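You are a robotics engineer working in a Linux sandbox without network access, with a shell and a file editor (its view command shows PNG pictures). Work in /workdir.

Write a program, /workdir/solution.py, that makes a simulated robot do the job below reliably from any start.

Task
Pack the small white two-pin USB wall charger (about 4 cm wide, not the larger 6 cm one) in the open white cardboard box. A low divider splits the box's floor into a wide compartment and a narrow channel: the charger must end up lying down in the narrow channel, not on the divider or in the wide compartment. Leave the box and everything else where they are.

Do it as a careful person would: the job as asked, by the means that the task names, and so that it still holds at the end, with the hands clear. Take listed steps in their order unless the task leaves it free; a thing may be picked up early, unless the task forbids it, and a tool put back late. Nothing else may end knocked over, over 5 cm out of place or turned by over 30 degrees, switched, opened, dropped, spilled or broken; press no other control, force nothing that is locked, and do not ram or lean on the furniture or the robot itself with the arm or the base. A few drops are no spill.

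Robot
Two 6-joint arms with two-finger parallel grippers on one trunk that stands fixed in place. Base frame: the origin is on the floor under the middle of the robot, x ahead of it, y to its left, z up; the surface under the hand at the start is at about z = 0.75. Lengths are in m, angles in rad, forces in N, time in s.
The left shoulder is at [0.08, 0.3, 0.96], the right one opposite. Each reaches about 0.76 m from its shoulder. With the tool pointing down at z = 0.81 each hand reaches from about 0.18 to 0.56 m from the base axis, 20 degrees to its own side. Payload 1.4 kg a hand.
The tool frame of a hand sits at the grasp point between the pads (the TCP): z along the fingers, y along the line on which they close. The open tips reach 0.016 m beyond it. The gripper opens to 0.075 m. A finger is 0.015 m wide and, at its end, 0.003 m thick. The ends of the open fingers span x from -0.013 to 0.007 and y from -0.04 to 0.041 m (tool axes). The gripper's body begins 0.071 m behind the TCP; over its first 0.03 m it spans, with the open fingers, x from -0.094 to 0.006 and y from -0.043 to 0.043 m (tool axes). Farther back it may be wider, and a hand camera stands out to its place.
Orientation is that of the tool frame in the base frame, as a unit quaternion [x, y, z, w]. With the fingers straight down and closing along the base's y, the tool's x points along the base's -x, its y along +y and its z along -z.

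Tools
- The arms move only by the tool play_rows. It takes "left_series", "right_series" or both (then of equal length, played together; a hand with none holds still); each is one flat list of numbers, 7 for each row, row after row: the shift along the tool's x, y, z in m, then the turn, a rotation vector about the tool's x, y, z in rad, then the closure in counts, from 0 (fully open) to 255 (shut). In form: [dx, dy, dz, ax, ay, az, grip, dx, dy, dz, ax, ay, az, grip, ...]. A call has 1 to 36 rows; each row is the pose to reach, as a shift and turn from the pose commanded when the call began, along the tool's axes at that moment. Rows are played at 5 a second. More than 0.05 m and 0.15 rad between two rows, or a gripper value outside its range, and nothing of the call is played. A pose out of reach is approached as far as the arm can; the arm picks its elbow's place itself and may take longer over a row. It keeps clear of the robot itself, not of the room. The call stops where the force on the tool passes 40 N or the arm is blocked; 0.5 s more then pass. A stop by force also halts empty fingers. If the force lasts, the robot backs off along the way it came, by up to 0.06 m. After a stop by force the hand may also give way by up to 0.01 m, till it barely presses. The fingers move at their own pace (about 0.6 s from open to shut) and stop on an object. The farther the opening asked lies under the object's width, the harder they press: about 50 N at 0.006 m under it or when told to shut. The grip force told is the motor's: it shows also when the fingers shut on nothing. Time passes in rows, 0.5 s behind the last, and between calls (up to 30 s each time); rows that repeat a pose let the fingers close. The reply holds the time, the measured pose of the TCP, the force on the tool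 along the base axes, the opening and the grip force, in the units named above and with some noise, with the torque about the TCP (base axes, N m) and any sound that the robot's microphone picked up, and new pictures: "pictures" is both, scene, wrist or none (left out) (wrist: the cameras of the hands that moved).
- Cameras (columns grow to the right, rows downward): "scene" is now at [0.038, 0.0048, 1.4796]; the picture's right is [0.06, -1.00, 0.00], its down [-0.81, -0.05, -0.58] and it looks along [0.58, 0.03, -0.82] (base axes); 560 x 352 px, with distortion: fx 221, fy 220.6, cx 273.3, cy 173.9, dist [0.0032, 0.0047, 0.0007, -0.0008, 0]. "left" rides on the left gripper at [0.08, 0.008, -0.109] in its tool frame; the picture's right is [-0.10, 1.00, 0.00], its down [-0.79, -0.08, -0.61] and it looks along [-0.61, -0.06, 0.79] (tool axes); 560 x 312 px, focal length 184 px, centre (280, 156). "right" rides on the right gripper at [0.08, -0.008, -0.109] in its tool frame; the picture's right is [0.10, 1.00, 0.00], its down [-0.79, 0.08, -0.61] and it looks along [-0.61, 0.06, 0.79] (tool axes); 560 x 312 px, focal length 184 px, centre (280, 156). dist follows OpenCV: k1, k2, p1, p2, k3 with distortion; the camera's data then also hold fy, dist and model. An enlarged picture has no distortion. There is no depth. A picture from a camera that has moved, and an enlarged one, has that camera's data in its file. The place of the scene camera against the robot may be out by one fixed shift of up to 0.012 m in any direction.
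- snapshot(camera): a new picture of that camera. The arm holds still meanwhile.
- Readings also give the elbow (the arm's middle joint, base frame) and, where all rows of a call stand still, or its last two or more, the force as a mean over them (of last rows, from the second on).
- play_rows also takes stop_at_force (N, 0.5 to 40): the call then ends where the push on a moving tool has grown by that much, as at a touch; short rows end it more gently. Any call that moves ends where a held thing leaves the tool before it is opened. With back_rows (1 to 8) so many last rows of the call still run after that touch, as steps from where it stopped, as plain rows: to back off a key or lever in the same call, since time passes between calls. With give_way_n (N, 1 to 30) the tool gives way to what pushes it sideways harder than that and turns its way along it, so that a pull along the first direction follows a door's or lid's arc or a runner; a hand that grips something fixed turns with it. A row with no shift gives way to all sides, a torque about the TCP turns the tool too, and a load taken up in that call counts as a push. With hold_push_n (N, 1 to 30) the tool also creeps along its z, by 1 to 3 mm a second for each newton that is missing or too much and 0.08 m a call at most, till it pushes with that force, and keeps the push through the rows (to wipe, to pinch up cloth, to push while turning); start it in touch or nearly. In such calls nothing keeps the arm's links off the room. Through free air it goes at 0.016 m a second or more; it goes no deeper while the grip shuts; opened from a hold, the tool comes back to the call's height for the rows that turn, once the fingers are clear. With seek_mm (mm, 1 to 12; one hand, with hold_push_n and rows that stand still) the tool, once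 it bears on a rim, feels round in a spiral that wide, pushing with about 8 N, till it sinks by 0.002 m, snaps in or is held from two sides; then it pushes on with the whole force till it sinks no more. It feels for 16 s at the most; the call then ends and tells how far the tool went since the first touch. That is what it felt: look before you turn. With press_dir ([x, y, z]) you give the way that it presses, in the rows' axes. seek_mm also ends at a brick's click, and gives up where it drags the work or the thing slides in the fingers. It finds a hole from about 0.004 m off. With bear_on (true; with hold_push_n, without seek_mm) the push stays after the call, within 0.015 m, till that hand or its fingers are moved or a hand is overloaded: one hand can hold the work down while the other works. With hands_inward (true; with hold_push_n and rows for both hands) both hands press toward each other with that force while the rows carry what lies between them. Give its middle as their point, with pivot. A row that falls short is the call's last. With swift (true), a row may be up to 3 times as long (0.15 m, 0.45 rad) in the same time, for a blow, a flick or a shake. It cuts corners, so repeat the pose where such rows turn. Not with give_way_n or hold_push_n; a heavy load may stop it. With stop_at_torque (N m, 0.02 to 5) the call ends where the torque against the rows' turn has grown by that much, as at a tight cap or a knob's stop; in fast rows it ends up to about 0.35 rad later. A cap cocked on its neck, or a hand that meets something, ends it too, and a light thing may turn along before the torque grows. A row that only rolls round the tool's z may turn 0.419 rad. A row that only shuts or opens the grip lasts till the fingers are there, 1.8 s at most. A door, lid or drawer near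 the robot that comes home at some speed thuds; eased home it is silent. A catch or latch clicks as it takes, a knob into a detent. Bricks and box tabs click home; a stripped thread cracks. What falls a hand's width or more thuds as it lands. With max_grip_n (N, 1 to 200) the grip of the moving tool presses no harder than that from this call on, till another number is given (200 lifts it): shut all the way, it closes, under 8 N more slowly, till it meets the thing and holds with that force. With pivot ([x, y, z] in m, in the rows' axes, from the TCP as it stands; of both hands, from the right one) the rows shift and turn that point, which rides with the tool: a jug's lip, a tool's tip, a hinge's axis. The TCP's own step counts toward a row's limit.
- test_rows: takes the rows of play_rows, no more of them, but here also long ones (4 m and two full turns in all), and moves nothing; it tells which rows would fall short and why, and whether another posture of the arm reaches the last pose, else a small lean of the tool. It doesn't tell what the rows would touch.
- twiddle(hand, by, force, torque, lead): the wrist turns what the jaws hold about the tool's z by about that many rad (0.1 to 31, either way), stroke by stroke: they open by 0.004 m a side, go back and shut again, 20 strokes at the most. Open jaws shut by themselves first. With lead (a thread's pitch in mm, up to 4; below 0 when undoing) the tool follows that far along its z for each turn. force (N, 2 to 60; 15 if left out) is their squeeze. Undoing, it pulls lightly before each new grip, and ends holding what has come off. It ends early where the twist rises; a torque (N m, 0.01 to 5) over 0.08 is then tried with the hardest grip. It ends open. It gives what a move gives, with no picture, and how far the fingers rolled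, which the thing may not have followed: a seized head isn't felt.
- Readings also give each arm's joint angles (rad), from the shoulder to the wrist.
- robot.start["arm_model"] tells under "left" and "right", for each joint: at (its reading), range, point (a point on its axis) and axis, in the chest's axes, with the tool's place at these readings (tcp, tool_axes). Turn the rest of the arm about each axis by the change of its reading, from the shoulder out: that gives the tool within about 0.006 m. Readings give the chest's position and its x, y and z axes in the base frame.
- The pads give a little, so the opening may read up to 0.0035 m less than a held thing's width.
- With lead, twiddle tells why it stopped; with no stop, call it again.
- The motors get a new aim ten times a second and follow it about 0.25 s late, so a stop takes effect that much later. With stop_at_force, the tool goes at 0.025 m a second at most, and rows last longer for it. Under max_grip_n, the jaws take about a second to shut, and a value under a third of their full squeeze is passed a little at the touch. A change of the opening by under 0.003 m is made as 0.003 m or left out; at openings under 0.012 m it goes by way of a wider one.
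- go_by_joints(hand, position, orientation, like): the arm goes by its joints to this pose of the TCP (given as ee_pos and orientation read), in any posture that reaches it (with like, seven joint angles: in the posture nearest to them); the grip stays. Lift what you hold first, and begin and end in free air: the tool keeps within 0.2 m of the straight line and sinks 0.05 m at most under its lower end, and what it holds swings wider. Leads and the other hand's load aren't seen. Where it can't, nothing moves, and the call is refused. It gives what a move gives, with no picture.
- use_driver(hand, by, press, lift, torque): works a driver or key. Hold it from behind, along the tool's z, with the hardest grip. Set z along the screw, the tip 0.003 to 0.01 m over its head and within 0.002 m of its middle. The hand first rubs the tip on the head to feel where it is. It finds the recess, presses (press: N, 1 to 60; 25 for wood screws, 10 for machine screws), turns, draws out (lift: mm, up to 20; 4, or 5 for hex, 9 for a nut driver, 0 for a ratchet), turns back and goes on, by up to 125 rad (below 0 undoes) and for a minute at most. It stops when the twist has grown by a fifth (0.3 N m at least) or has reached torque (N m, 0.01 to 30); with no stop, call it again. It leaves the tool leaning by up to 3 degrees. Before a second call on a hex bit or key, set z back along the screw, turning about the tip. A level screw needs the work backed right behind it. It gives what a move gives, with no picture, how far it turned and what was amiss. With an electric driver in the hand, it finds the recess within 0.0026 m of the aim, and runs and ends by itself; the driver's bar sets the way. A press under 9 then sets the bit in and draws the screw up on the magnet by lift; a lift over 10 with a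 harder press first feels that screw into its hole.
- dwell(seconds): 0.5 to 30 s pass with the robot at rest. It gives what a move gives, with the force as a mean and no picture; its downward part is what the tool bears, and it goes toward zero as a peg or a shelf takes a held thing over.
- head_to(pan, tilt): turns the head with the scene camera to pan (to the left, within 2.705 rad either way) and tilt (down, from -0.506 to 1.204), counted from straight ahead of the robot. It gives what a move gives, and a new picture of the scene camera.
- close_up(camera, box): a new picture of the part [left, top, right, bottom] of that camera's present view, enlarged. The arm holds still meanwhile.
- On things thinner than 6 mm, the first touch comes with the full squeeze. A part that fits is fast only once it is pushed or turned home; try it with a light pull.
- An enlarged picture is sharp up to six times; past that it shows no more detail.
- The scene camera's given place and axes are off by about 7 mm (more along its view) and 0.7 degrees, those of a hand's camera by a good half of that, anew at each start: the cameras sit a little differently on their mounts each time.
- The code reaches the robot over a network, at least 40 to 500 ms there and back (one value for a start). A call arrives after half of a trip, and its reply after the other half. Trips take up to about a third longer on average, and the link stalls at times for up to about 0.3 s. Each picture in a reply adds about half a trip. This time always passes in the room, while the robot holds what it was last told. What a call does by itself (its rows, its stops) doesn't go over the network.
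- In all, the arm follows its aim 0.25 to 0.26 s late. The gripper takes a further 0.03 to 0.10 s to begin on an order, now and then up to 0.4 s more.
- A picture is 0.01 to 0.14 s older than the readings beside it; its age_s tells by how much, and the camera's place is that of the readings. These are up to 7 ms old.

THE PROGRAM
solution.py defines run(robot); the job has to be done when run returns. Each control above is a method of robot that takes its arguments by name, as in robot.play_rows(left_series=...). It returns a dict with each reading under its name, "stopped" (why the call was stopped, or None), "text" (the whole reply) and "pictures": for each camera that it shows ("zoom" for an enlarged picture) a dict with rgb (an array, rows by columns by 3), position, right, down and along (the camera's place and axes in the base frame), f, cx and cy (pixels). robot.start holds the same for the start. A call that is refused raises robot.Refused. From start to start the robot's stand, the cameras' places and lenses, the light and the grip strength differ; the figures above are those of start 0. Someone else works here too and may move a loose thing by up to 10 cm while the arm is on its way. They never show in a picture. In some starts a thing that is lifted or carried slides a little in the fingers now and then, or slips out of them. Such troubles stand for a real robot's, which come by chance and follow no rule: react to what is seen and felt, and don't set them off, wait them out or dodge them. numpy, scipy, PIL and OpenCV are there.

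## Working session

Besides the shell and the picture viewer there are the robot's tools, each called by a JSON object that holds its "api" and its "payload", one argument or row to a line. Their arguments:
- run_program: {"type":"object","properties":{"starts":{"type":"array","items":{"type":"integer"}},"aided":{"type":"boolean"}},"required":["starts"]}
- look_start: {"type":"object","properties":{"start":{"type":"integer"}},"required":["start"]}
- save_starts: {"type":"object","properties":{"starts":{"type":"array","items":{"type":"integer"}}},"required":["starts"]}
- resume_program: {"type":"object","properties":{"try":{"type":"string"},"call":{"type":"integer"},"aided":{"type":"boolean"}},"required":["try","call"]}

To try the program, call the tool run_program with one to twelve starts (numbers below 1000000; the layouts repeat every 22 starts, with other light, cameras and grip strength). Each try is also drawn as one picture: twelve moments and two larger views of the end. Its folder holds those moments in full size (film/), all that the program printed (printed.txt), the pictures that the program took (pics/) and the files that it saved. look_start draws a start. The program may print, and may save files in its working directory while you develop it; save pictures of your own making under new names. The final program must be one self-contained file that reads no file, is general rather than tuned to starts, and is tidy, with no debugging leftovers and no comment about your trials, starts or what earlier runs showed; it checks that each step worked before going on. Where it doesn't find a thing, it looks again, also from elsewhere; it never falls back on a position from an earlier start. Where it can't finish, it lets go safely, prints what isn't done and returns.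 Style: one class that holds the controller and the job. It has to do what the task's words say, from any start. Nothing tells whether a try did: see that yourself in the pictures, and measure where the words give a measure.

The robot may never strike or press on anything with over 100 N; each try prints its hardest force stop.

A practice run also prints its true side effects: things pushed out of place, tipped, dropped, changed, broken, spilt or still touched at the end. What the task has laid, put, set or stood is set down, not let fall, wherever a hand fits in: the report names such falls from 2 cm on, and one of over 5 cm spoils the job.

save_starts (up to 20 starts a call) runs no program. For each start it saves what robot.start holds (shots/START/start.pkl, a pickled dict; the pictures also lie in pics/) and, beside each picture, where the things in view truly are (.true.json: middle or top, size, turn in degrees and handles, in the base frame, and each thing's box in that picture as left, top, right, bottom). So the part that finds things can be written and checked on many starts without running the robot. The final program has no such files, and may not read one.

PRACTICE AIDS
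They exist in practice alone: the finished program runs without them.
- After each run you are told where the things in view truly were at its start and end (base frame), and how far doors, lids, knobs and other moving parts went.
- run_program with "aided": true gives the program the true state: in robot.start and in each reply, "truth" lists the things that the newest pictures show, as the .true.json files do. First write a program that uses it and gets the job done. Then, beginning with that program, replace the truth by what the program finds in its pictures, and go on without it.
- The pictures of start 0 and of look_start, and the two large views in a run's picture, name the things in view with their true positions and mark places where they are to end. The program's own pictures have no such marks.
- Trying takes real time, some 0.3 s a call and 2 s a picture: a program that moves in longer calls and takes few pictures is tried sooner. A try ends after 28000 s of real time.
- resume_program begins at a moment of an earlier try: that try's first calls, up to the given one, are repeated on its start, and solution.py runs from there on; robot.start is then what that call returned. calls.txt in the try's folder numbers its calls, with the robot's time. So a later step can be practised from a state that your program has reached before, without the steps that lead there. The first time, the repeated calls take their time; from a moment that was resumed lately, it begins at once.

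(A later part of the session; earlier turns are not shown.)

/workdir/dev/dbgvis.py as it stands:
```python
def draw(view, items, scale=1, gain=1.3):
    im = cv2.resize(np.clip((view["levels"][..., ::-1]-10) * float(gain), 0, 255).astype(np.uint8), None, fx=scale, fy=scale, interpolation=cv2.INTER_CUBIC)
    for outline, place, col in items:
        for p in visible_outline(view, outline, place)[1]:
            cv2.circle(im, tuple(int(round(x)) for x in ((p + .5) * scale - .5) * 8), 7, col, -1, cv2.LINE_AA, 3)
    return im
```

```bash
cd /workdir && sed -n '/fit 16 /,/fit 23 /p' runs/015_start26/dbg.txt | cut -c1-175 | uniq -w 14
```

```text
  fit 16 box 0.96 [ 0.8 -0.5 -0.3][ 2.2 -0.2 -0.1] 
t96.2 rows 9 [571.6  49.7 837. ] F [2.3, -0.1, 1.9] w 0.054 0.0  
    miss [-0.1 -0.3  0.2][ 0.7 -0.3  3.6]
  fit 17 box 0.85 [-1.2  0.8  1.5][2.  1.8 3.6] 
  fit 18 cha 0.89 [ 0.1  0.3 -0.6][-1.7  0.5 -0.7] inbox [  3.  115.8  19. ] [   0.3  -12.4 -109.9] TRUE [-1.5 98.5 19.7] yaw 252 tilt 104 z[0.754, 0.791]
t99.9 rows 4 [571.6  60.5 801.8] F [-1.0, -1.2, 0.5] w 0.054 0.0  
    miss [ 0.1 -0.2 -0.1][1.4 0.2 1.7]
t101.0 rows 1 [571.   59.7 800.4] F [3.1, 1.5, -0.5] w 0.054 0.0  
    settled [-0.  -0.1 -0. ][ 0.8 -0.6  0.3]
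  fit 19 cha 0.96 [ 0.2 -0.1  0.4][-1.1 -0.7  0.2] inbox [  2.  115.1  19.2] [   0.3  -12.1 -109.5] TRUE [-1.5 98.5 19.7] yaw 252 tilt 104 z[0.754, 0.791]
t103.4 rows 2 [571.1  60.5 792.7] F [-4.7, -3.0, 4.6] w 0.054 0.1  
    miss [ 0.7 -0.4 -0.2][ 1.9  0.9 12.4]
t104.4 rows 1 [573.8  63.6 793.4] F [4.1, 0.9, 2.8] w 0.054 0.1  
t105.5 rows 1 [573.6  63.5 793.5] F [6.5, 2.4, 3.1] w 0.054 0.1  
t106.5 rows 1 [573.7  62.7 793.4] F [5.1, 0.4, 4.2] w 0.054 0.1  
t107.5 rows 1 [573.5  62.6 793.6] F [8.4, 1.5, 2.8] w 0.054 0.0  
t108.6 rows 1 [573.5  62.4 793.6] F [3.7, -1.1, 3.9] w 0.054 0.1  
    settled [ 3.3 -4.8 -2. ][ 4.3  2.8 13.3]
  fit 20 cha 0.99 [-0.5  0.1  0.1][ 4.8  1.6 -0.9] inbox [  6.7 117.   18.3] [   0.4  -12.6 -109.5] TRUE [-0.6 97.6 19.7] yaw 251 tilt 104 z[0.754, 0.791]
t111.0 rows 2 [576.5  64.1 792.7] F [-8.6, -5.2, 5.4] w 0.054 0.1  
    miss [ 1.5 -0.9  0.3][ 2.5  2.9 13.3]
t112.0 rows 1 [575.9  65.1 793.1] F [6.5, 2.0, 5.5] w 0.054 0.1  
t113.1 rows 1 [575.8  64.8 792.8] F [3.2, 0.2, 6.6] w 0.054 0.1  
t114.2 rows 1 [575.6  64.7 792.6] F [-3.3, -4.1, 7.1] w 0.054 0.2  
t115.3 rows 1 [578.3  66.2 793.7] F [7.7, 3.5, 4.5] w 0.054 0.1  
t116.3 rows 1 [578.1  66.1 793.4] F [2.9, -0.1, 5.1] w 0.054 0.0  
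    settled [ 3.8 -5.6 -1.8][ 4.1  4.9 14. ]
  fit 21 cha 0.96 [-0.3  0.  -0.5][ 4.   2.6 -0.3] inbox [ 10.5 119.8  18. ] [   0.5  -12.9 -110. ] TRUE [-1.5 98.7 19.7] yaw 251 tilt 104 z[0.754, 0.791]
t118.7 rows 2 [579.3  62.9 780.2] F [-0.2, -0.5, 2.6] w 0.054 0.1  
    miss [-0.1 -0.6 -0.3][ 1.4 -1.   1.1]
t119.8 rows 1 [579.5  63.5 778.2] F [10.8, 5.9, 1.0] w 0.054 0.0  
t120.8 rows 1 [579.4  65.3 778.1] F [1.0, 0.2, 0.4] w 0.054 0.0  
    settled [ 0.3 -1.1 -0. ][ 1.5  1.4 -1. ]
  fit 22 cha 0.94 [ 0.2  0.6 -0.2][1.5 2.8 0.9] inbox [ 11.9 122.7  18.9] [  -0.1  -13.  -110.1] TRUE [ 0.7 97.7 19.7] yaw 252 tilt 104 z[0.754, 0.791]
t123.0 rows 1 [580.7  65.8 777.9] F [-2.9, -2.7, 1.6] w 0.054 0.0  
t124.1 rows 1 [580.2  65.5 778.1] F [4.3, 1.8, -0.3] w 0.054 0.0  
t125.1 rows 1 [580.2  65.3 778. ] F [2.4, 1.7, 0.7] w 0.054 0.1  
t126.2 rows 1 [579.7  65.5 777.8] F [-0.4, -1.1, 1.4] w 0.054 0.0  
    settled [ 0.1 -1.1 -0.5][ 0.2 -1.2 -2.3]
  fit 23 cha 0.93 [0.1 0.2 0.1][-0.1  1.  -0.2] inbox [ 11.7 123.6  18.7] [  -0.3  -12.9 -110. ] TRUE [ 0.7 98.7 19.7] yaw 252 tilt 104 z[0.754, 0.791]
```

```bash
cd /workdir && wc -l dev/part1.py dev/part2.py && cat dev/build.sh && cat dev/part1.py
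```

```text
  572 dev/part1.py
  617 dev/part2.py
 1189 total
#!/bin/bash
cd /workdir; cat dev/part1.py dev/part2.py > dev/main.py
if [ "$1" = debug ]; then cat dev/main.py dev/dbgvis.py dev/debug.py $2 > solution.py; else cp dev/main.py solution.py; fi
python3 -m py_compile solution.py
"""Packs the small USB wall charger flat into the narrow channel of the white box.

The channel is hardly wider than the charger, so the charger is gripped lengthwise, one fingertip
between its pins, and lowered where a recess widens the channel. Box, charger and fingers are
located by fitting their outlines to the edges in the pictures.
"""
import itertools

import cv2
import numpy as np
from scipy.spatial.transform import Rotation

TABLE_Z = 0.75
SIDES = ("left", "right")

# The box in its own frame: x along the channel, y toward the channel's side, z up from the table.
BOX_X, BOX_Y, BOX_TOP, WALL, FLOOR = 0.117, 0.157, 0.150, 0.0048, 0.003
IN_X, IN_Y = BOX_X - WALL, BOX_Y - WALL
CHANNEL_Y, RECESS_X, INSERT_TOP = (0.0795, 0.119), (-0.0233, 0.0362), 0.0245
WALLS = np.array([
    [[-BOX_X, -BOX_Y, 0], [-IN_X, BOX_Y, BOX_TOP]],
    [[IN_X, -BOX_Y, 0], [BOX_X, BOX_Y, BOX_TOP]],
    [[-BOX_X, -BOX_Y, 0], [BOX_X, -IN_Y, BOX_TOP]],
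    [[-BOX_X, IN_Y, 0], [BOX_X, BOX_Y, BOX_TOP]],
])
INSERTS = np.array([
    [[-IN_X, 0.0434, FLOOR], [IN_X, CHANNEL_Y[0], INSERT_TOP]],
    [[-IN_X, CHANNEL_Y[1], FLOOR], [RECESS_X[0], 0.1505, INSERT_TOP]],
    [[RECESS_X[1], CHANNEL_Y[1], FLOOR], [IN_X, 0.1505, INSERT_TOP]],
    [[-IN_X, -IN_Y, FLOOR], [IN_X, -0.1084, 0.0205]],
])
BOX_PARTS = np.vstack([WALLS, INSERTS])
BOX_CORNERS = np.array(list(itertools.product((-BOX_X, BOX_X), (-BOX_Y, BOX_Y), (0, BOX_TOP))))

# The charger in its own frame: origin in the middle of the body, x toward the pins, z across its thickness.
HALF_BODY = np.array([0.021, 0.019, 0.0115])
ROUNDING, PIN_Y, PIN_RADIUS, PIN_LENGTH = 0.004, 0.0095, 0.0021, 0.0185

# The hand in the tool frame; a finger's y counts outward from its pad.
MAX_OPENING = 0.075
FINGER_CORNER = np.array([0.007, 0, 0.0145])
FINGER_OUTLINE = np.array([[-0.035, 0.001, -0.0216], [-0.014, 0.0003, 0.0053], [-0.0036, 0, 0.0143],
                           [0.007, 0, 0.0143], [0.007, 0.0026, 0.0143], [0.007, 0.0074, -0.0123],
                           [0.007, 0.0233, -0.0505]])
FINGER_SECTIONS = np.array([[0.0145, -0.004, 0.003], [-0.012, -0.028, 0.0075], [-0.05, -0.066, 0.024],
                            [-0.058, -0.096, 0.024], [-0.071, -0.096, 0.024]])  # z, x of the back, thickness
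PALM = np.array(list(itertools.product((-0.094, 0.007), (-0.047, 0.047), (-0.058, -0.1))))
HAND_BALLS = np.array([[x, y, -0.083, 0.014] for x in (-0.084, -0.044, -0.005) for y in (-0.035, 0, 0.035)]
                      + [[x, 0, -0.123, 0.012] for x in (0, 0.02, 0.04, 0.06)]
                      + [[0.086, 0, -0.123, 0.024], [-0.08, 0, -0.1, 0.022],
                         [-0.044, 0, -0.11, 0.032], [-0.044, 0, -0.14, 0.032]])  # x, y, z, radius
JOINT_PLAY = np.array([0.004, 0.012, 0.007, 0.006, 0.006, 0.004])  # how far friction leaves each joint behind
STRAIGHT_ELBOW = 0.24

PACKING_TILTS = (40, 45)  # leaning the fingers this far keeps the gripper's body off the wall behind the channel
CRUISE = BOX_TOP + 0.06
FINGER_ROOM = 0.016  # how much wider than the charger the fingers open
LEANING = 9  # degrees of slant from which the charger is taken to lean on something
ABOVE_INSERTS = 0.032
LOWERING_GAP = 0.0042  # from the divider; leaves the pins as much room on the other side
LOW_ALLOWANCE = 0.008  # the hand may come this much nearer to table and inserts than to walls
HEAD_TURNS = ((0.0, 0.95), (0.5, 1.0), (-0.5, 1.0))

CONTOUR_STEP = 0.0012
EDGE_BINS = 12
BLURS = (8.0, 5.5, 4.0, 2.8, 2.0, 1.4, 1.0)


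# ---------------------------------------------------------------- poses

def pose(rotation=None, position=(0, 0, 0)):
    matrix = np.eye(4)
    if rotation is not None:
        matrix[:3, :3] = rotation
    matrix[:3, 3] = position
    return matrix


def turn(axes, degrees):
    return Rotation.from_euler(axes, degrees, degrees=True).as_matrix()


def spin(vector):
    return cv2.Rodrigues(np.asarray(vector, float))[0]


def pure(rotation):
    """The rotation freed of rounding errors."""
    u, _, vt = np.linalg.svd(rotation)
    return u @ vt


def inverse(matrix):
    return pose(matrix[:3, :3].T, -matrix[:3, :3].T @ matrix[:3, 3])


def apply(matrix, points):
    return np.asarray(points) @ matrix[:3, :3].T + matrix[:3, 3]


def lifted(matrix, height):
    return pose(position=(0, 0, height)) @ matrix


def nudged(matrix, step):
    """The pose turned about its own origin by step[:3] and shifted by step[3:], both in the outer axes."""
    return pose(pure(spin(step[:3]) @ matrix[:3, :3]), matrix[:3, 3] + step[3:])


def difference(a, b):
    """The step that nudges pose b into pose a."""
    return np.r_[Rotation.from_matrix(a[:3, :3] @ b[:3, :3].T).as_rotvec(), a[:3, 3] - b[:3, 3]]


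def between(a, b, metres, radians):
    """Poses on the straight way from a (left out) to b, at most these steps apart."""
    step = difference(b, a)
    count = int(np.ceil(max(np.linalg.norm(step[3:]) / metres, np.linalg.norm(step[:3]) / radians, 1)))
    return [nudged(a, step * k / count) for k in range(1, count + 1)]


def spread(degrees, metres):
    return np.r_[np.radians(degrees) * np.ones(3), np.asarray(metres) * np.ones(3)]


def upright_axis(matrix):
    return int(np.abs(matrix[2, :3]).argmax())


def slant(matrix):
    """Degrees between the vertical and the pose's most upright axis."""
    return np.degrees(np.arccos(min(np.abs(matrix[2, :3]).max(), 1)))


def levelled(matrix):
    """The nearest pose that has one axis vertical."""
    axis = matrix[:3, upright_axis(matrix)]
    hinge = np.cross(axis * np.sign(axis[2]), (0, 0, 1))
    return nudged(matrix, np.r_[hinge / np.sinc(slant(matrix) / 180), 0, 0, 0])


# ---------------------------------------------------------------- shapes

def charger_solids():
    octant = np.array([d for d in itertools.product(range(4), repeat=3) if sum(d) == 3], float)
    corner = HALF_BODY - ROUNDING + ROUNDING * octant / np.linalg.norm(octant, axis=1, keepdims=True)
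    body = np.vstack([corner * signs for signs in itertools.product((-1, 1), repeat=3)])
    pin = np.array([[HALF_BODY[0] + x, radius * np.cos(a), radius * np.sin(a)]
                    for x, radius in ((0, PIN_RADIUS), (PIN_LENGTH - 0.001, PIN_RADIUS), (PIN_LENGTH, 0.001))
                    for a in np.arange(12) * np.pi / 6])
    return [body, pin + (0, PIN_Y, 0), pin - (0, PIN_Y, 0)]


def finger_solids(opening):
    """Both fingers as convex pieces, each given by points along its edges."""
    pieces = [np.array([[x, opening / 2 + y, z] for z, back, thickness in np.linspace(a, b, 5)
                        for x in np.linspace(back, FINGER_CORNER[0], 4) for y in (0, thickness)])
              for a, b in zip(FINGER_SECTIONS, FINGER_SECTIONS[1:])]
    return pieces + [piece * (1, -1, 1) for piece in pieces]


def box_lines():
    """The box's edges as (start, end, whether it is a dark inner crease)."""
    lines = []
    for x, y, z, crease in ((BOX_X, BOX_Y, 0, False), (IN_X, IN_Y, FLOOR, True)):
        ring = [(x, y), (-x, y), (-x, -y), (x, -y)]
        for a, b in zip(ring, ring[1:] + ring[:1]):
            lines += [((*a, z), (*b, z), crease), ((*a, z), (*a, BOX_TOP), crease)]
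            if not crease:
                lines.append(((*a, BOX_TOP), (*b, BOX_TOP), False))
    off_walls = (IN_X - 0.003, IN_Y - 0.003)
    for (x0, y0, z0), (x1, y1, z1) in INSERTS:
        ring = [(x0, y0), (x1, y0), (x1, y1), (x0, y1)]
        for a, b in zip(ring, ring[1:] + ring[:1]):
            lines.append(((*a, z1), (*b, z1), False))
            if np.all(np.abs(np.add(a, b) / 2) < off_walls):
                lines.append(((*a, z0), (*b, z0), True))
            if np.all(np.abs(a) < off_walls):
                lines.append(((*a, z0), (*a, z1), False))
    return lines + [((RECESS_X[0], CHANNEL_Y[1], FLOOR), (RECESS_X[1], CHANNEL_Y[1], FLOOR), True)]


CHARGER = charger_solids()
CHARGER_POINTS = np.vstack(CHARGER)
BOX_LINES = box_lines()
CIRCLE = np.array([(np.cos(a), np.sin(a), 0) for a in np.arange(12) * np.pi / 6])
POSTURES = ((np.eye(3), HALF_BODY[2]), (turn("x", 90), HALF_BODY[1]), (turn("y", -90), HALF_BODY[0]))
FLAT_TURNS = [turn("xz", angles) for angles in itertools.product((0, 180), repeat=2)]


def grip_pose(charger, across, sign, tilt, lean=0, twist=0):
    """The tool's pose in the charger's frame for a grip from above that closes along one of the charger's axes."""
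    up = upright_axis(charger)
    down, closing = -np.eye(3)[up] * np.sign(charger[2, up]), np.eye(3)[across] * sign
    square = np.column_stack([np.cross(closing, down), closing, down])
    rotation = square @ turn("yxz", (-tilt, lean, twist))
    tip = FINGER_CORNER if tilt > 0 else FINGER_CORNER - (0.011, 0, 0)
    between_pins = (np.interp(tilt, (15, 40), (0.005, 0.001)), 0, np.interp(tilt, (15, 40), (0, 0.002)))
    reach = between_pins if across == 0 else (0, 0, 0.016 - HALF_BODY[up])
    return pose(rotation, square @ reach - rotation @ tip)


def grip_width(grip):
    return 2 * HALF_BODY[np.abs(grip[:3, 1]).argmax()]


def squared(held):
    """The pose in the tool frame into which the closing pads turn and push the charger."""
    pads_level = pose(turn("x", 90))
    return pose((pads_level.T @ levelled(pads_level @ held))[:3, :3], held[:3, 3] * (1, 0, 1))


def resting(charger):
    """The seen pose without its slant, unless the charger clearly leans on something."""
    return levelled(charger) if slant(charger) < LEANING else charger


def distance_to(parts, points):
    """Each point's distance to the nearest of the cuboids, below zero inside one."""
    beyond = np.maximum(parts[:, 0] - points[:, None], points[:, None] - parts[:, 1])
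    return (np.linalg.norm(np.maximum(beyond, 0), axis=2) + np.minimum(beyond.max(2), 0)).min(1)


def behind_box(eye, points):
    """Which points a part of the box hides from the eye, all in the box's frame."""
    rays = (points - eye)[:, None, None, :]
    cores = BOX_PARTS + ((0.0007, 0.0007, -0.003), (-0.0007, -0.0007, -0.0007))
    cuts = (cores - eye) / np.where(np.abs(rays) < 1e-9, 1e-9, rays)
    enter, leave = cuts.min(2).max(-1), cuts.max(2).min(-1)
    return ((enter < leave) & (enter < 1) & (leave > 0)).any(1)


# ---------------------------------------------------------------- pictures

def camera_pose(picture):
    axes = np.column_stack([picture["right"], picture["down"], picture["along"]])
    return pose(pure(axes), picture["position"])


def make_view(picture, place):
    rgb, fx, fy = picture["rgb"], picture["f"], picture.get("fy", picture["f"])
    if "dist" in picture:
        lens = np.array([[fx, 0, picture["cx"]], [0, fy, picture["cy"]], [0, 0, 1]])
        rgb = cv2.undistort(rgb, lens, np.asarray(picture["dist"], float))
    levels = rgb.astype(np.float32) + 10
    log = np.log(levels)
    tones = np.dstack([log.mean(2), log[..., 2] - log[..., 0]])
    smooth = cv2.blur(tones, (1, 5))
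    grain = max(np.percentile(np.linalg.norm(smooth[:, 2:] - smooth[:, :-2], axis=2), 30), 0.004)
    return {"pose": place, "f": np.array([fx, fy]), "c": np.array([picture["cx"], picture["cy"]]) - 0.5,
            "levels": levels, "tones": tones, "grain": grain, "hidden": np.zeros(rgb.shape[:2], np.uint8), "edges": {}}


def project(view, points):
    local = (np.asarray(points) - view["pose"][:3, 3]) @ view["pose"][:3, :3]
    return local[..., :2] / np.maximum(local[..., 2:], 0.005) * view["f"] + view["c"]


def in_sight(view, pixels):
    height, width = view["hidden"].shape
    inside = np.all((pixels >= 3) & (pixels <= (width - 4, height - 4)), axis=-1)
< truncated lines 294-335 >
...ections[seen], np.zeros(seen.sum(), bool)


def charger_outline(view, place):
    return clear_of_box(view, place, *charger_contour(view, place))


def charger_ridges(view, place):
    """The outline of the rounded edges that lie between two faces in sight."""
    eye = apply(inverse(place), view["pose"][:3, 3])
    facing = np.abs(eye) - HALF_BODY > 0.12 * np.linalg.norm(eye)
    samples = [(np.where(axis, at, np.sign(eye) * (HALF_BODY - 0.3 * ROUNDING)), axis)
               for axis, half in zip(np.eye(3), HALF_BODY - ROUNDING) if facing[axis == 0].all()
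               for at in np.arange(-half, half, 1.5 * CONTOUR_STEP)]
    return clear_of_box(view, place, *np.reshape(samples, (-1, 2, 3)).swapaxes(0, 1))


def box_outline(view, place):
    points, directions, creases = [], [], []
    for start, end, crease in BOX_LINES:
        dense = np.linspace(start, end, 150)
        pixels = project(view, apply(place, dense))
        run = np.r_[0, np.cumsum(np.linalg.norm(np.diff(pixels, axis=0), axis=1))]
        keep = np.r_[False, np.diff(run // 5) > 0] & (run < run[-1] - 3) & in_sight(view, pixels)
        points.append(dense[keep])
        directions.append(np.tile(np.subtract(end, start), (keep.sum(), 1)))
        creases.append(np.full(keep.sum(), crease))
    points = np.vstack(points)
    seen = ~behind_box(apply(inverse(place), view["pose"][:3, 3]), points)
    return points[seen], np.vstack(directions)[seen], np.concatenate(creases)[seen]


def finger_outline(opening):
    chain = FINGER_OUTLINE + (0, opening / 2, 0)
    samples = np.array([(a + (b - a) * (k + 0.5) / count, b - a)
                        for a, b, count in zip(chain, chain[1:], (12, 6, 6, 2, 14, 20)) for k in range(count)])
    samples = np.vstack([samples, samples * (1, -1, 1)])
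    return lambda view, place: (samples[:, 0], samples[:, 1], np.zeros(len(samples), bool))


def visible_outline(view, outline, place):
    points, directions, creases = outline(view, place)
    pixels = project(view, apply(place, points))
    along = project(view, apply(place, points + 1e-3 * directions)) - pixels
    normals = along[:, ::-1] * (-1, 1) / np.maximum(np.linalg.norm(along, axis=1, keepdims=True), 1e-12)
    seen = in_sight(view, pixels)
    return points[seen], pixels[seen], normals[seen], creases[seen]


def edge_maps(view, blur):
    """For each direction, how clearly an edge runs that way near each pixel."""
    edges = view["edges"]
    if not edges:
        down, right = np.mgrid[-7:8, -7:8]
        strength = []
        for angle in np.arange(EDGE_BINS) * np.pi / EDGE_BINS:
            across = right * np.cos(angle) + down * np.sin(angle)
            along = down * np.cos(angle) - right * np.sin(angle)
            fine, wide = (across * np.exp(-across ** 2 / (2 * s ** 2) - along ** 2 / 14) for s in (0.9, 2.4))
            kernel = fine / (fine * across).sum() - wide / (wide * across).sum()
            strength.append(np.linalg.norm(cv2.filter2D(view["tones"], -1, kernel.astype(np.float32)), axis=2))
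        strength = np.array(strength)
        noise = max(float(np.median(strength[:, ::4, ::4])), 0.001)
        strength = np.maximum(strength - 0.5 * strength.max(0) - 0.7 * noise, 0)
        edges[0] = strength / (strength + 1.5 * noise)
    if blur not in edges:
        edges[blur] = np.array([cv2.GaussianBlur(plane, (0, 0), blur) for plane in edges[0]])
    return edges[blur]


def search_pose(view, outline, guess, sigma, count=1200):
    """Annealed random search round the guess for the pose whose outline lies best on the picture's edges."""
    random = np.random.default_rng(0)
    points, pixels, _, _ = visible_outline(view, outline, guess)
    if len(points) < 12:
        return guess
    reach = max(np.median(np.linalg.norm(project(view, apply(nudged(guess, step), points)) - pixels, axis=1))
                for step in np.diag(sigma))
    widest = min(sum(blur > reach / 3 for blur in BLURS), len(BLURS) - 2)
    neutral = 2 * edge_maps(view, 0)[:, ::4, ::4].mean()
    height, width = view["hidden"].shape
    unseen = np.pad(view["hidden"][1:-1, 1:-1] > 0, 1, constant_values=True)
    steps, best = random.normal(size=(2 * count, 6)) * sigma, np.zeros(6)
    for level in np.rint(np.linspace(widest, len(BLURS) - 1, 8)).astype(int):
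        points, _, normals, _ = visible_outline(view, outline, nudged(guess, best))
        if len(points) < 12:
            break
        some = random.permutation(len(points))[:150]
        bins = np.rint(np.arctan2(normals[some, 1], normals[some, 0]) / np.pi * EDGE_BINS).astype(int) % EDGE_BINS
        turned = points[some] @ guess[:3, :3].T @ Rotation.from_rotvec(-steps[:, :3]).as_matrix()
        cells = np.rint(project(view, turned + (guess[:3, 3] + steps[:, 3:])[:, None]))
        columns, rows = np.moveaxis(np.clip(cells, 0, (width - 1, height - 1)).astype(int), -1, 0)
        score = np.where(unseen[rows, columns], neutral, edge_maps(view, BLURS[level])[bins, rows, columns]).mean(1)
        elite = steps[np.argsort(-score * np.exp(-0.006 * ((steps / sigma) ** 2).sum(1)))[:count // 25]]
        best = elite[0]
        a, b, c = random.integers(len(elite), size=(3, count))
        steps = elite[a] + 0.45 * (elite[b] - elite[c]) + random.normal(size=(count, 6)) * sigma * 0.02 * BLURS[level]
        steps[:len(elite)] = elite
    return nudged(guess, best)


def edge_offsets(view, pixels, normals, creases, reach):
    """How many pixels along each normal the nearest clear edge lies, and how clear it is (0 to 1)."""
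    across = np.arange(-reach - 3, reach + 3.1, 0.5)
    profile = 0
    for slide in (-2, -1, 0, 1, 2):
        middle = pixels + slide * normals[:, ::-1] * (1, -1)
        grid = (middle[:, None] + across[:, None] * normals[:, None]).astype(np.float32)
        profile = profile + cv2.remap(view["levels"], grid, None, cv2.INTER_LINEAR, borderMode=cv2.BORDER_REPLICATE)
    profile = profile / profile.mean(1, keepdims=True)
    profile = np.dstack([profile.mean(2), profile[..., 2] - profile[..., 0]])
    step = np.linalg.norm(profile[:, 8:-4] - profile[:, 4:-8] - (profile[:, 12:] - profile[:, :-12]) / 3, axis=2)
    valley = (profile[:, 9:-3, 0] + profile[:, 3:-9, 0]) / 2 - profile[:, 6:-6, 0]
    strength = np.where(creases[:, None], np.maximum(1.5 * valley, 0.6 * step), step)
    across = across[6:-6]
    peak = np.zeros(strength.shape, bool)
    peak[:, 1:-1] = (strength[:, 1:-1] >= strength[:, :-2]) & (strength[:, 1:-1] > strength[:, 2:])
    rows = np.arange(len(pixels))
    pick = np.clip((peak * np.sqrt(strength) * np.exp(-(across / reach) ** 2)).argmax(1), 1, len(across) - 2)
    before, top, after = (strength[rows, pick + k] for k in (-1, 0, 1))
    fraction = np.clip((after - before) / np.maximum(4 * top - 2 * before - 2 * after, 1e-6), -0.5, 0.5)
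    return across[pick] + 0.5 * fraction, peak[rows, pick] * top ** 2 / (top ** 2 + (3.7 * view["grain"]) ** 2)


def refine_pose(view, outline, place, guess, sigma):
    """Least-squares fit of the outline to the edges near it, held loosely to the guess."""
    for reach in (5, 4, 3, 3, 2, 2):
        points, pixels, normals, creases = visible_outline(view, outline, place)
        if len(points) < 12:
            break
        offsets, clear = edge_offsets(view, pixels, normals, creases, reach)
        slopes = np.column_stack([((project(view, apply(nudged(place, step), points)) - pixels) * normals).sum(1)
                                  for step in np.eye(6) * 1e-5]) / 1e-5
        pull, step = difference(guess, place) / sigma ** 2, np.zeros(6)
        for _ in range(4):
            weights = 0.25 * clear / (1 + ((offsets - slopes @ step) / (0.3 * reach)) ** 2)
            step = np.linalg.solve(slopes.T @ (slopes * weights[:, None]) + np.diag(sigma ** -2.0),
                                   slopes.T @ (weights * offsets) + pull)
        place = nudged(place, step)
    return place


def matches(view, outline, place, metres=0.0008):
    """The outline's points in sight, and which of them have a clear edge this near."""
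    points, pixels, normals, creases = visible_outline(view, outline, place)
    if not len(points):
        return points, np.zeros(0, bool)
    slack = np.clip(metres * view["f"][0] / np.linalg.norm(place[:3, 3] - view["pose"][:3, 3]), 1.5, 8)
    offsets, clear = edge_offsets(view, pixels, normals, creases, round(slack) + 3)
    return points, (np.abs(offsets) < slack) & (clear > 0.5)


def agreement(view, outline, place):
    """The share of the outline that lies on edges; a mere scrap of outline does not count for much."""
    points, hits = matches(view, outline, place)
    return hits.sum() / max(len(points), 40)


def evidence(view, place):
    """How much of the picture a charger in this pose explains, for choosing between poses."""
    outline, ridges = matches(view, charger_outline, place)[1], matches(view, charger_ridges, place, 0.002)[1]
    return (outline - 0.4).sum() + 0.5 * (ridges - 0.3).sum()


def looks_like_charger(view, place):
    """Whether most of a charger in this pose is in sight, with matching body and pins, and is a plain white."""
    points, hits = matches(view, charger_outline, place)
    pins = points[:, 0] > HALF_BODY[0] + 0.002
    if len(points) < 0.6 * len(charger_contour(view, place)[0]) or pins.sum() < 8:
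        return False
    up = upright_axis(place)
    face = np.array(list(itertools.product(np.linspace(-0.6, 0.6, 5), repeat=3)))
    face[:, up] = np.sign(place[2, up])
    pixels = project(view, apply(place, face * HALF_BODY)).astype(np.float32)
    light, blue = cv2.remap(view["tones"], pixels[None], None, cv2.INTER_LINEAR, borderMode=cv2.BORDER_REPLICATE)[0].T
    plain_white = np.median(blue) > -0.3 and np.median(np.abs(light - np.median(light))) < 0.08
    return plain_white and hits[~pins].mean() > 0.83 and hits[pins].mean() > 0.33


def fit_pose(view, outline, guess, sigma, pivot=None, count=1200):
    """The thing's pose and its agreement with the picture. sigma spreads the guess about the pivot."""
    offset = np.zeros(3) if pivot is None else apply(inverse(guess), pivot)
    there, back = pose(position=offset), pose(position=-offset)

    def about_pivot(view, place):
        points, directions, creases = outline(view, place @ back)
        return points - offset, directions, creases

    rough = search_pose(view, about_pivot, guess @ there, sigma, count)
    place = refine_pose(view, about_pivot, rough, guess @ there, sigma) @ back
    return place, agreement(view, outline, place)


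def recognise(view, spot, supports):
    """The charger's pose if the view shows it about this spot, resting at one of these heights, else None."""
    eye = view["pose"][:3, 3]
    best, most = None, 0
    for support, (posture, half), yaw, free in itertools.product(supports, POSTURES, range(0, 360, 45), (1, 14)):
        middle = eye + (spot - eye) * (TABLE_Z + support + half - eye[2]) / (spot[2] - eye[2])
        guess, sigma = pose(turn("z", yaw) @ posture, middle), spread((free, free, 18), (0.007, 0.007, 0.003))
        place = fit_pose(view, charger_outline, guess, sigma, count=500)[0]
        score = evidence(view, place) - 0.5 * free
        if score > most:
            best, most = place, score
    return best if best is not None and looks_like_charger(view, best) else None


def top_view(view, plane, half_size, cell):
    """The picture's tones laid out on a square of the plane, which cells are in sight, and their places."""
    ticks = np.arange(-half_size, half_size, cell)
    x, y = np.meshgrid(ticks, ticks)
    places = apply(plane, np.dstack([x, y, 0 * x]))
    pixels = project(view, places).astype(np.float32)
    tones = cv2.remap(view["tones"], pixels, None, cv2.INTER_LINEAR, borderMode=cv2.BORDER_REPLICATE)
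    return tones, in_sight(view, pixels), places


def peaks_of(score, places, least):
    """The local peaks of a score as (value, place), highest first."""
    peaks = (score == cv2.dilate(score, np.ones((13, 13)))) & (score > least)
    return sorted(zip(score[peaks], places[peaks]), key=lambda entry: -entry[0])


def rim_candidates(view, cell=0.004):
    """Poses of the box, up to a half turn, whose rim matches a rectangle of edges, best first."""
    nx, ny = round(BOX_X / cell), round(BOX_Y / cell)
    found = []
    for yaw in range(-90, 90, 3):
        tones, seen, places = top_view(view, pose(turn("z", yaw), (0.5, 0, TABLE_Z + BOX_TOP)), 0.56, cell)
        slope_y, slope_x = (np.linalg.norm(np.gradient(tones, axis=axis), axis=2) for axis in (0, 1))
        score = 1
        for edge, size, shift in ((slope_x - slope_y, (3, 2 * ny), (0, nx)), (slope_y - slope_x, (2 * nx, 3), (ny, 0))):
            line = cv2.blur(np.where(seen, np.clip(edge / 0.08, 0, 1), 0.25), size)
            line = cv2.dilate(line, np.ones((3, 3))) + 0.1
            score = score * np.roll(line, shift, (0, 1)) * np.roll(line, np.negative(shift), (0, 1))
        inner = np.s_[ny:-ny, nx:-nx]
        found += [(value, pose(turn("z", yaw), (x, y, TABLE_Z)))
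                  for value, (x, y, _) in peaks_of(score[inner], places[inner], 0)[:3]]
    kept = []
    for _, place in sorted(found, key=lambda entry: -entry[0]):
        if all(np.abs(difference(place, other) / spread(10, 0.025)).max() > 1 for other in kept):
            kept.append(place)
        if len(kept) == 6:
            break
    return kept


def pale_spots(view, cell=0.003):
    """Places where something about the charger's size is whiter than what is round it, clearest first."""
    tones, seen, places = top_view(view, pose(position=(0.45, 0, TABLE_Z + 0.016)), 0.54, cell)
    whiteness = 0.4 * tones[..., 0] + tones[..., 1]
    whiteness = cv2.blur(np.where(seen, whiteness, np.median(whiteness[seen])), (5, 5))
    around = np.sort([np.roll(whiteness, (round(13 * np.sin(a)), round(13 * np.cos(a))), (0, 1))
                      for a in np.arange(12) * np.pi / 6], axis=0)
    contrast = cv2.GaussianBlur((whiteness - around[7:10].mean(0)) * seen, (0, 0), 2.5)
    return [place for _, place in peaks_of(contrast, places, 0.03)]


def busy_spots(view, box, cell=0.002):
    """Places inside the box with edges in all directions that are not the box's own, clearest first."""
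    own = np.zeros_like(view["hidden"])
    for pixel in visible_outline(view, box_outline, box)[1]:
        cv2.circle(own, tuple(np.rint(pixel).astype(int)), 4, 1, -1)
    tones, seen, places = top_view({**view, "hidden": view["hidden"] | own}, lifted(box, INSERT_TOP), BOX_Y, cell)
    inside = np.all(np.abs(apply(inverse(box), places)[..., :2]) < (IN_X, IN_Y), axis=-1)
    down, right = np.gradient(cv2.GaussianBlur(tones[..., 0], (0, 0), 0.7))
    weight = (seen & inside) / (down ** 2 + right ** 2 + 0.03 ** 2)
    a, b, c = (cv2.GaussianBlur(weight * term, (0, 0), 0.017 / cell) for term in (down ** 2, down * right, right ** 2))
    weakest = (a + c) / 2 - np.hypot((a - c) / 2, b)
    return [place for _, place in peaks_of(weakest * inside, places, 0.01)]
```

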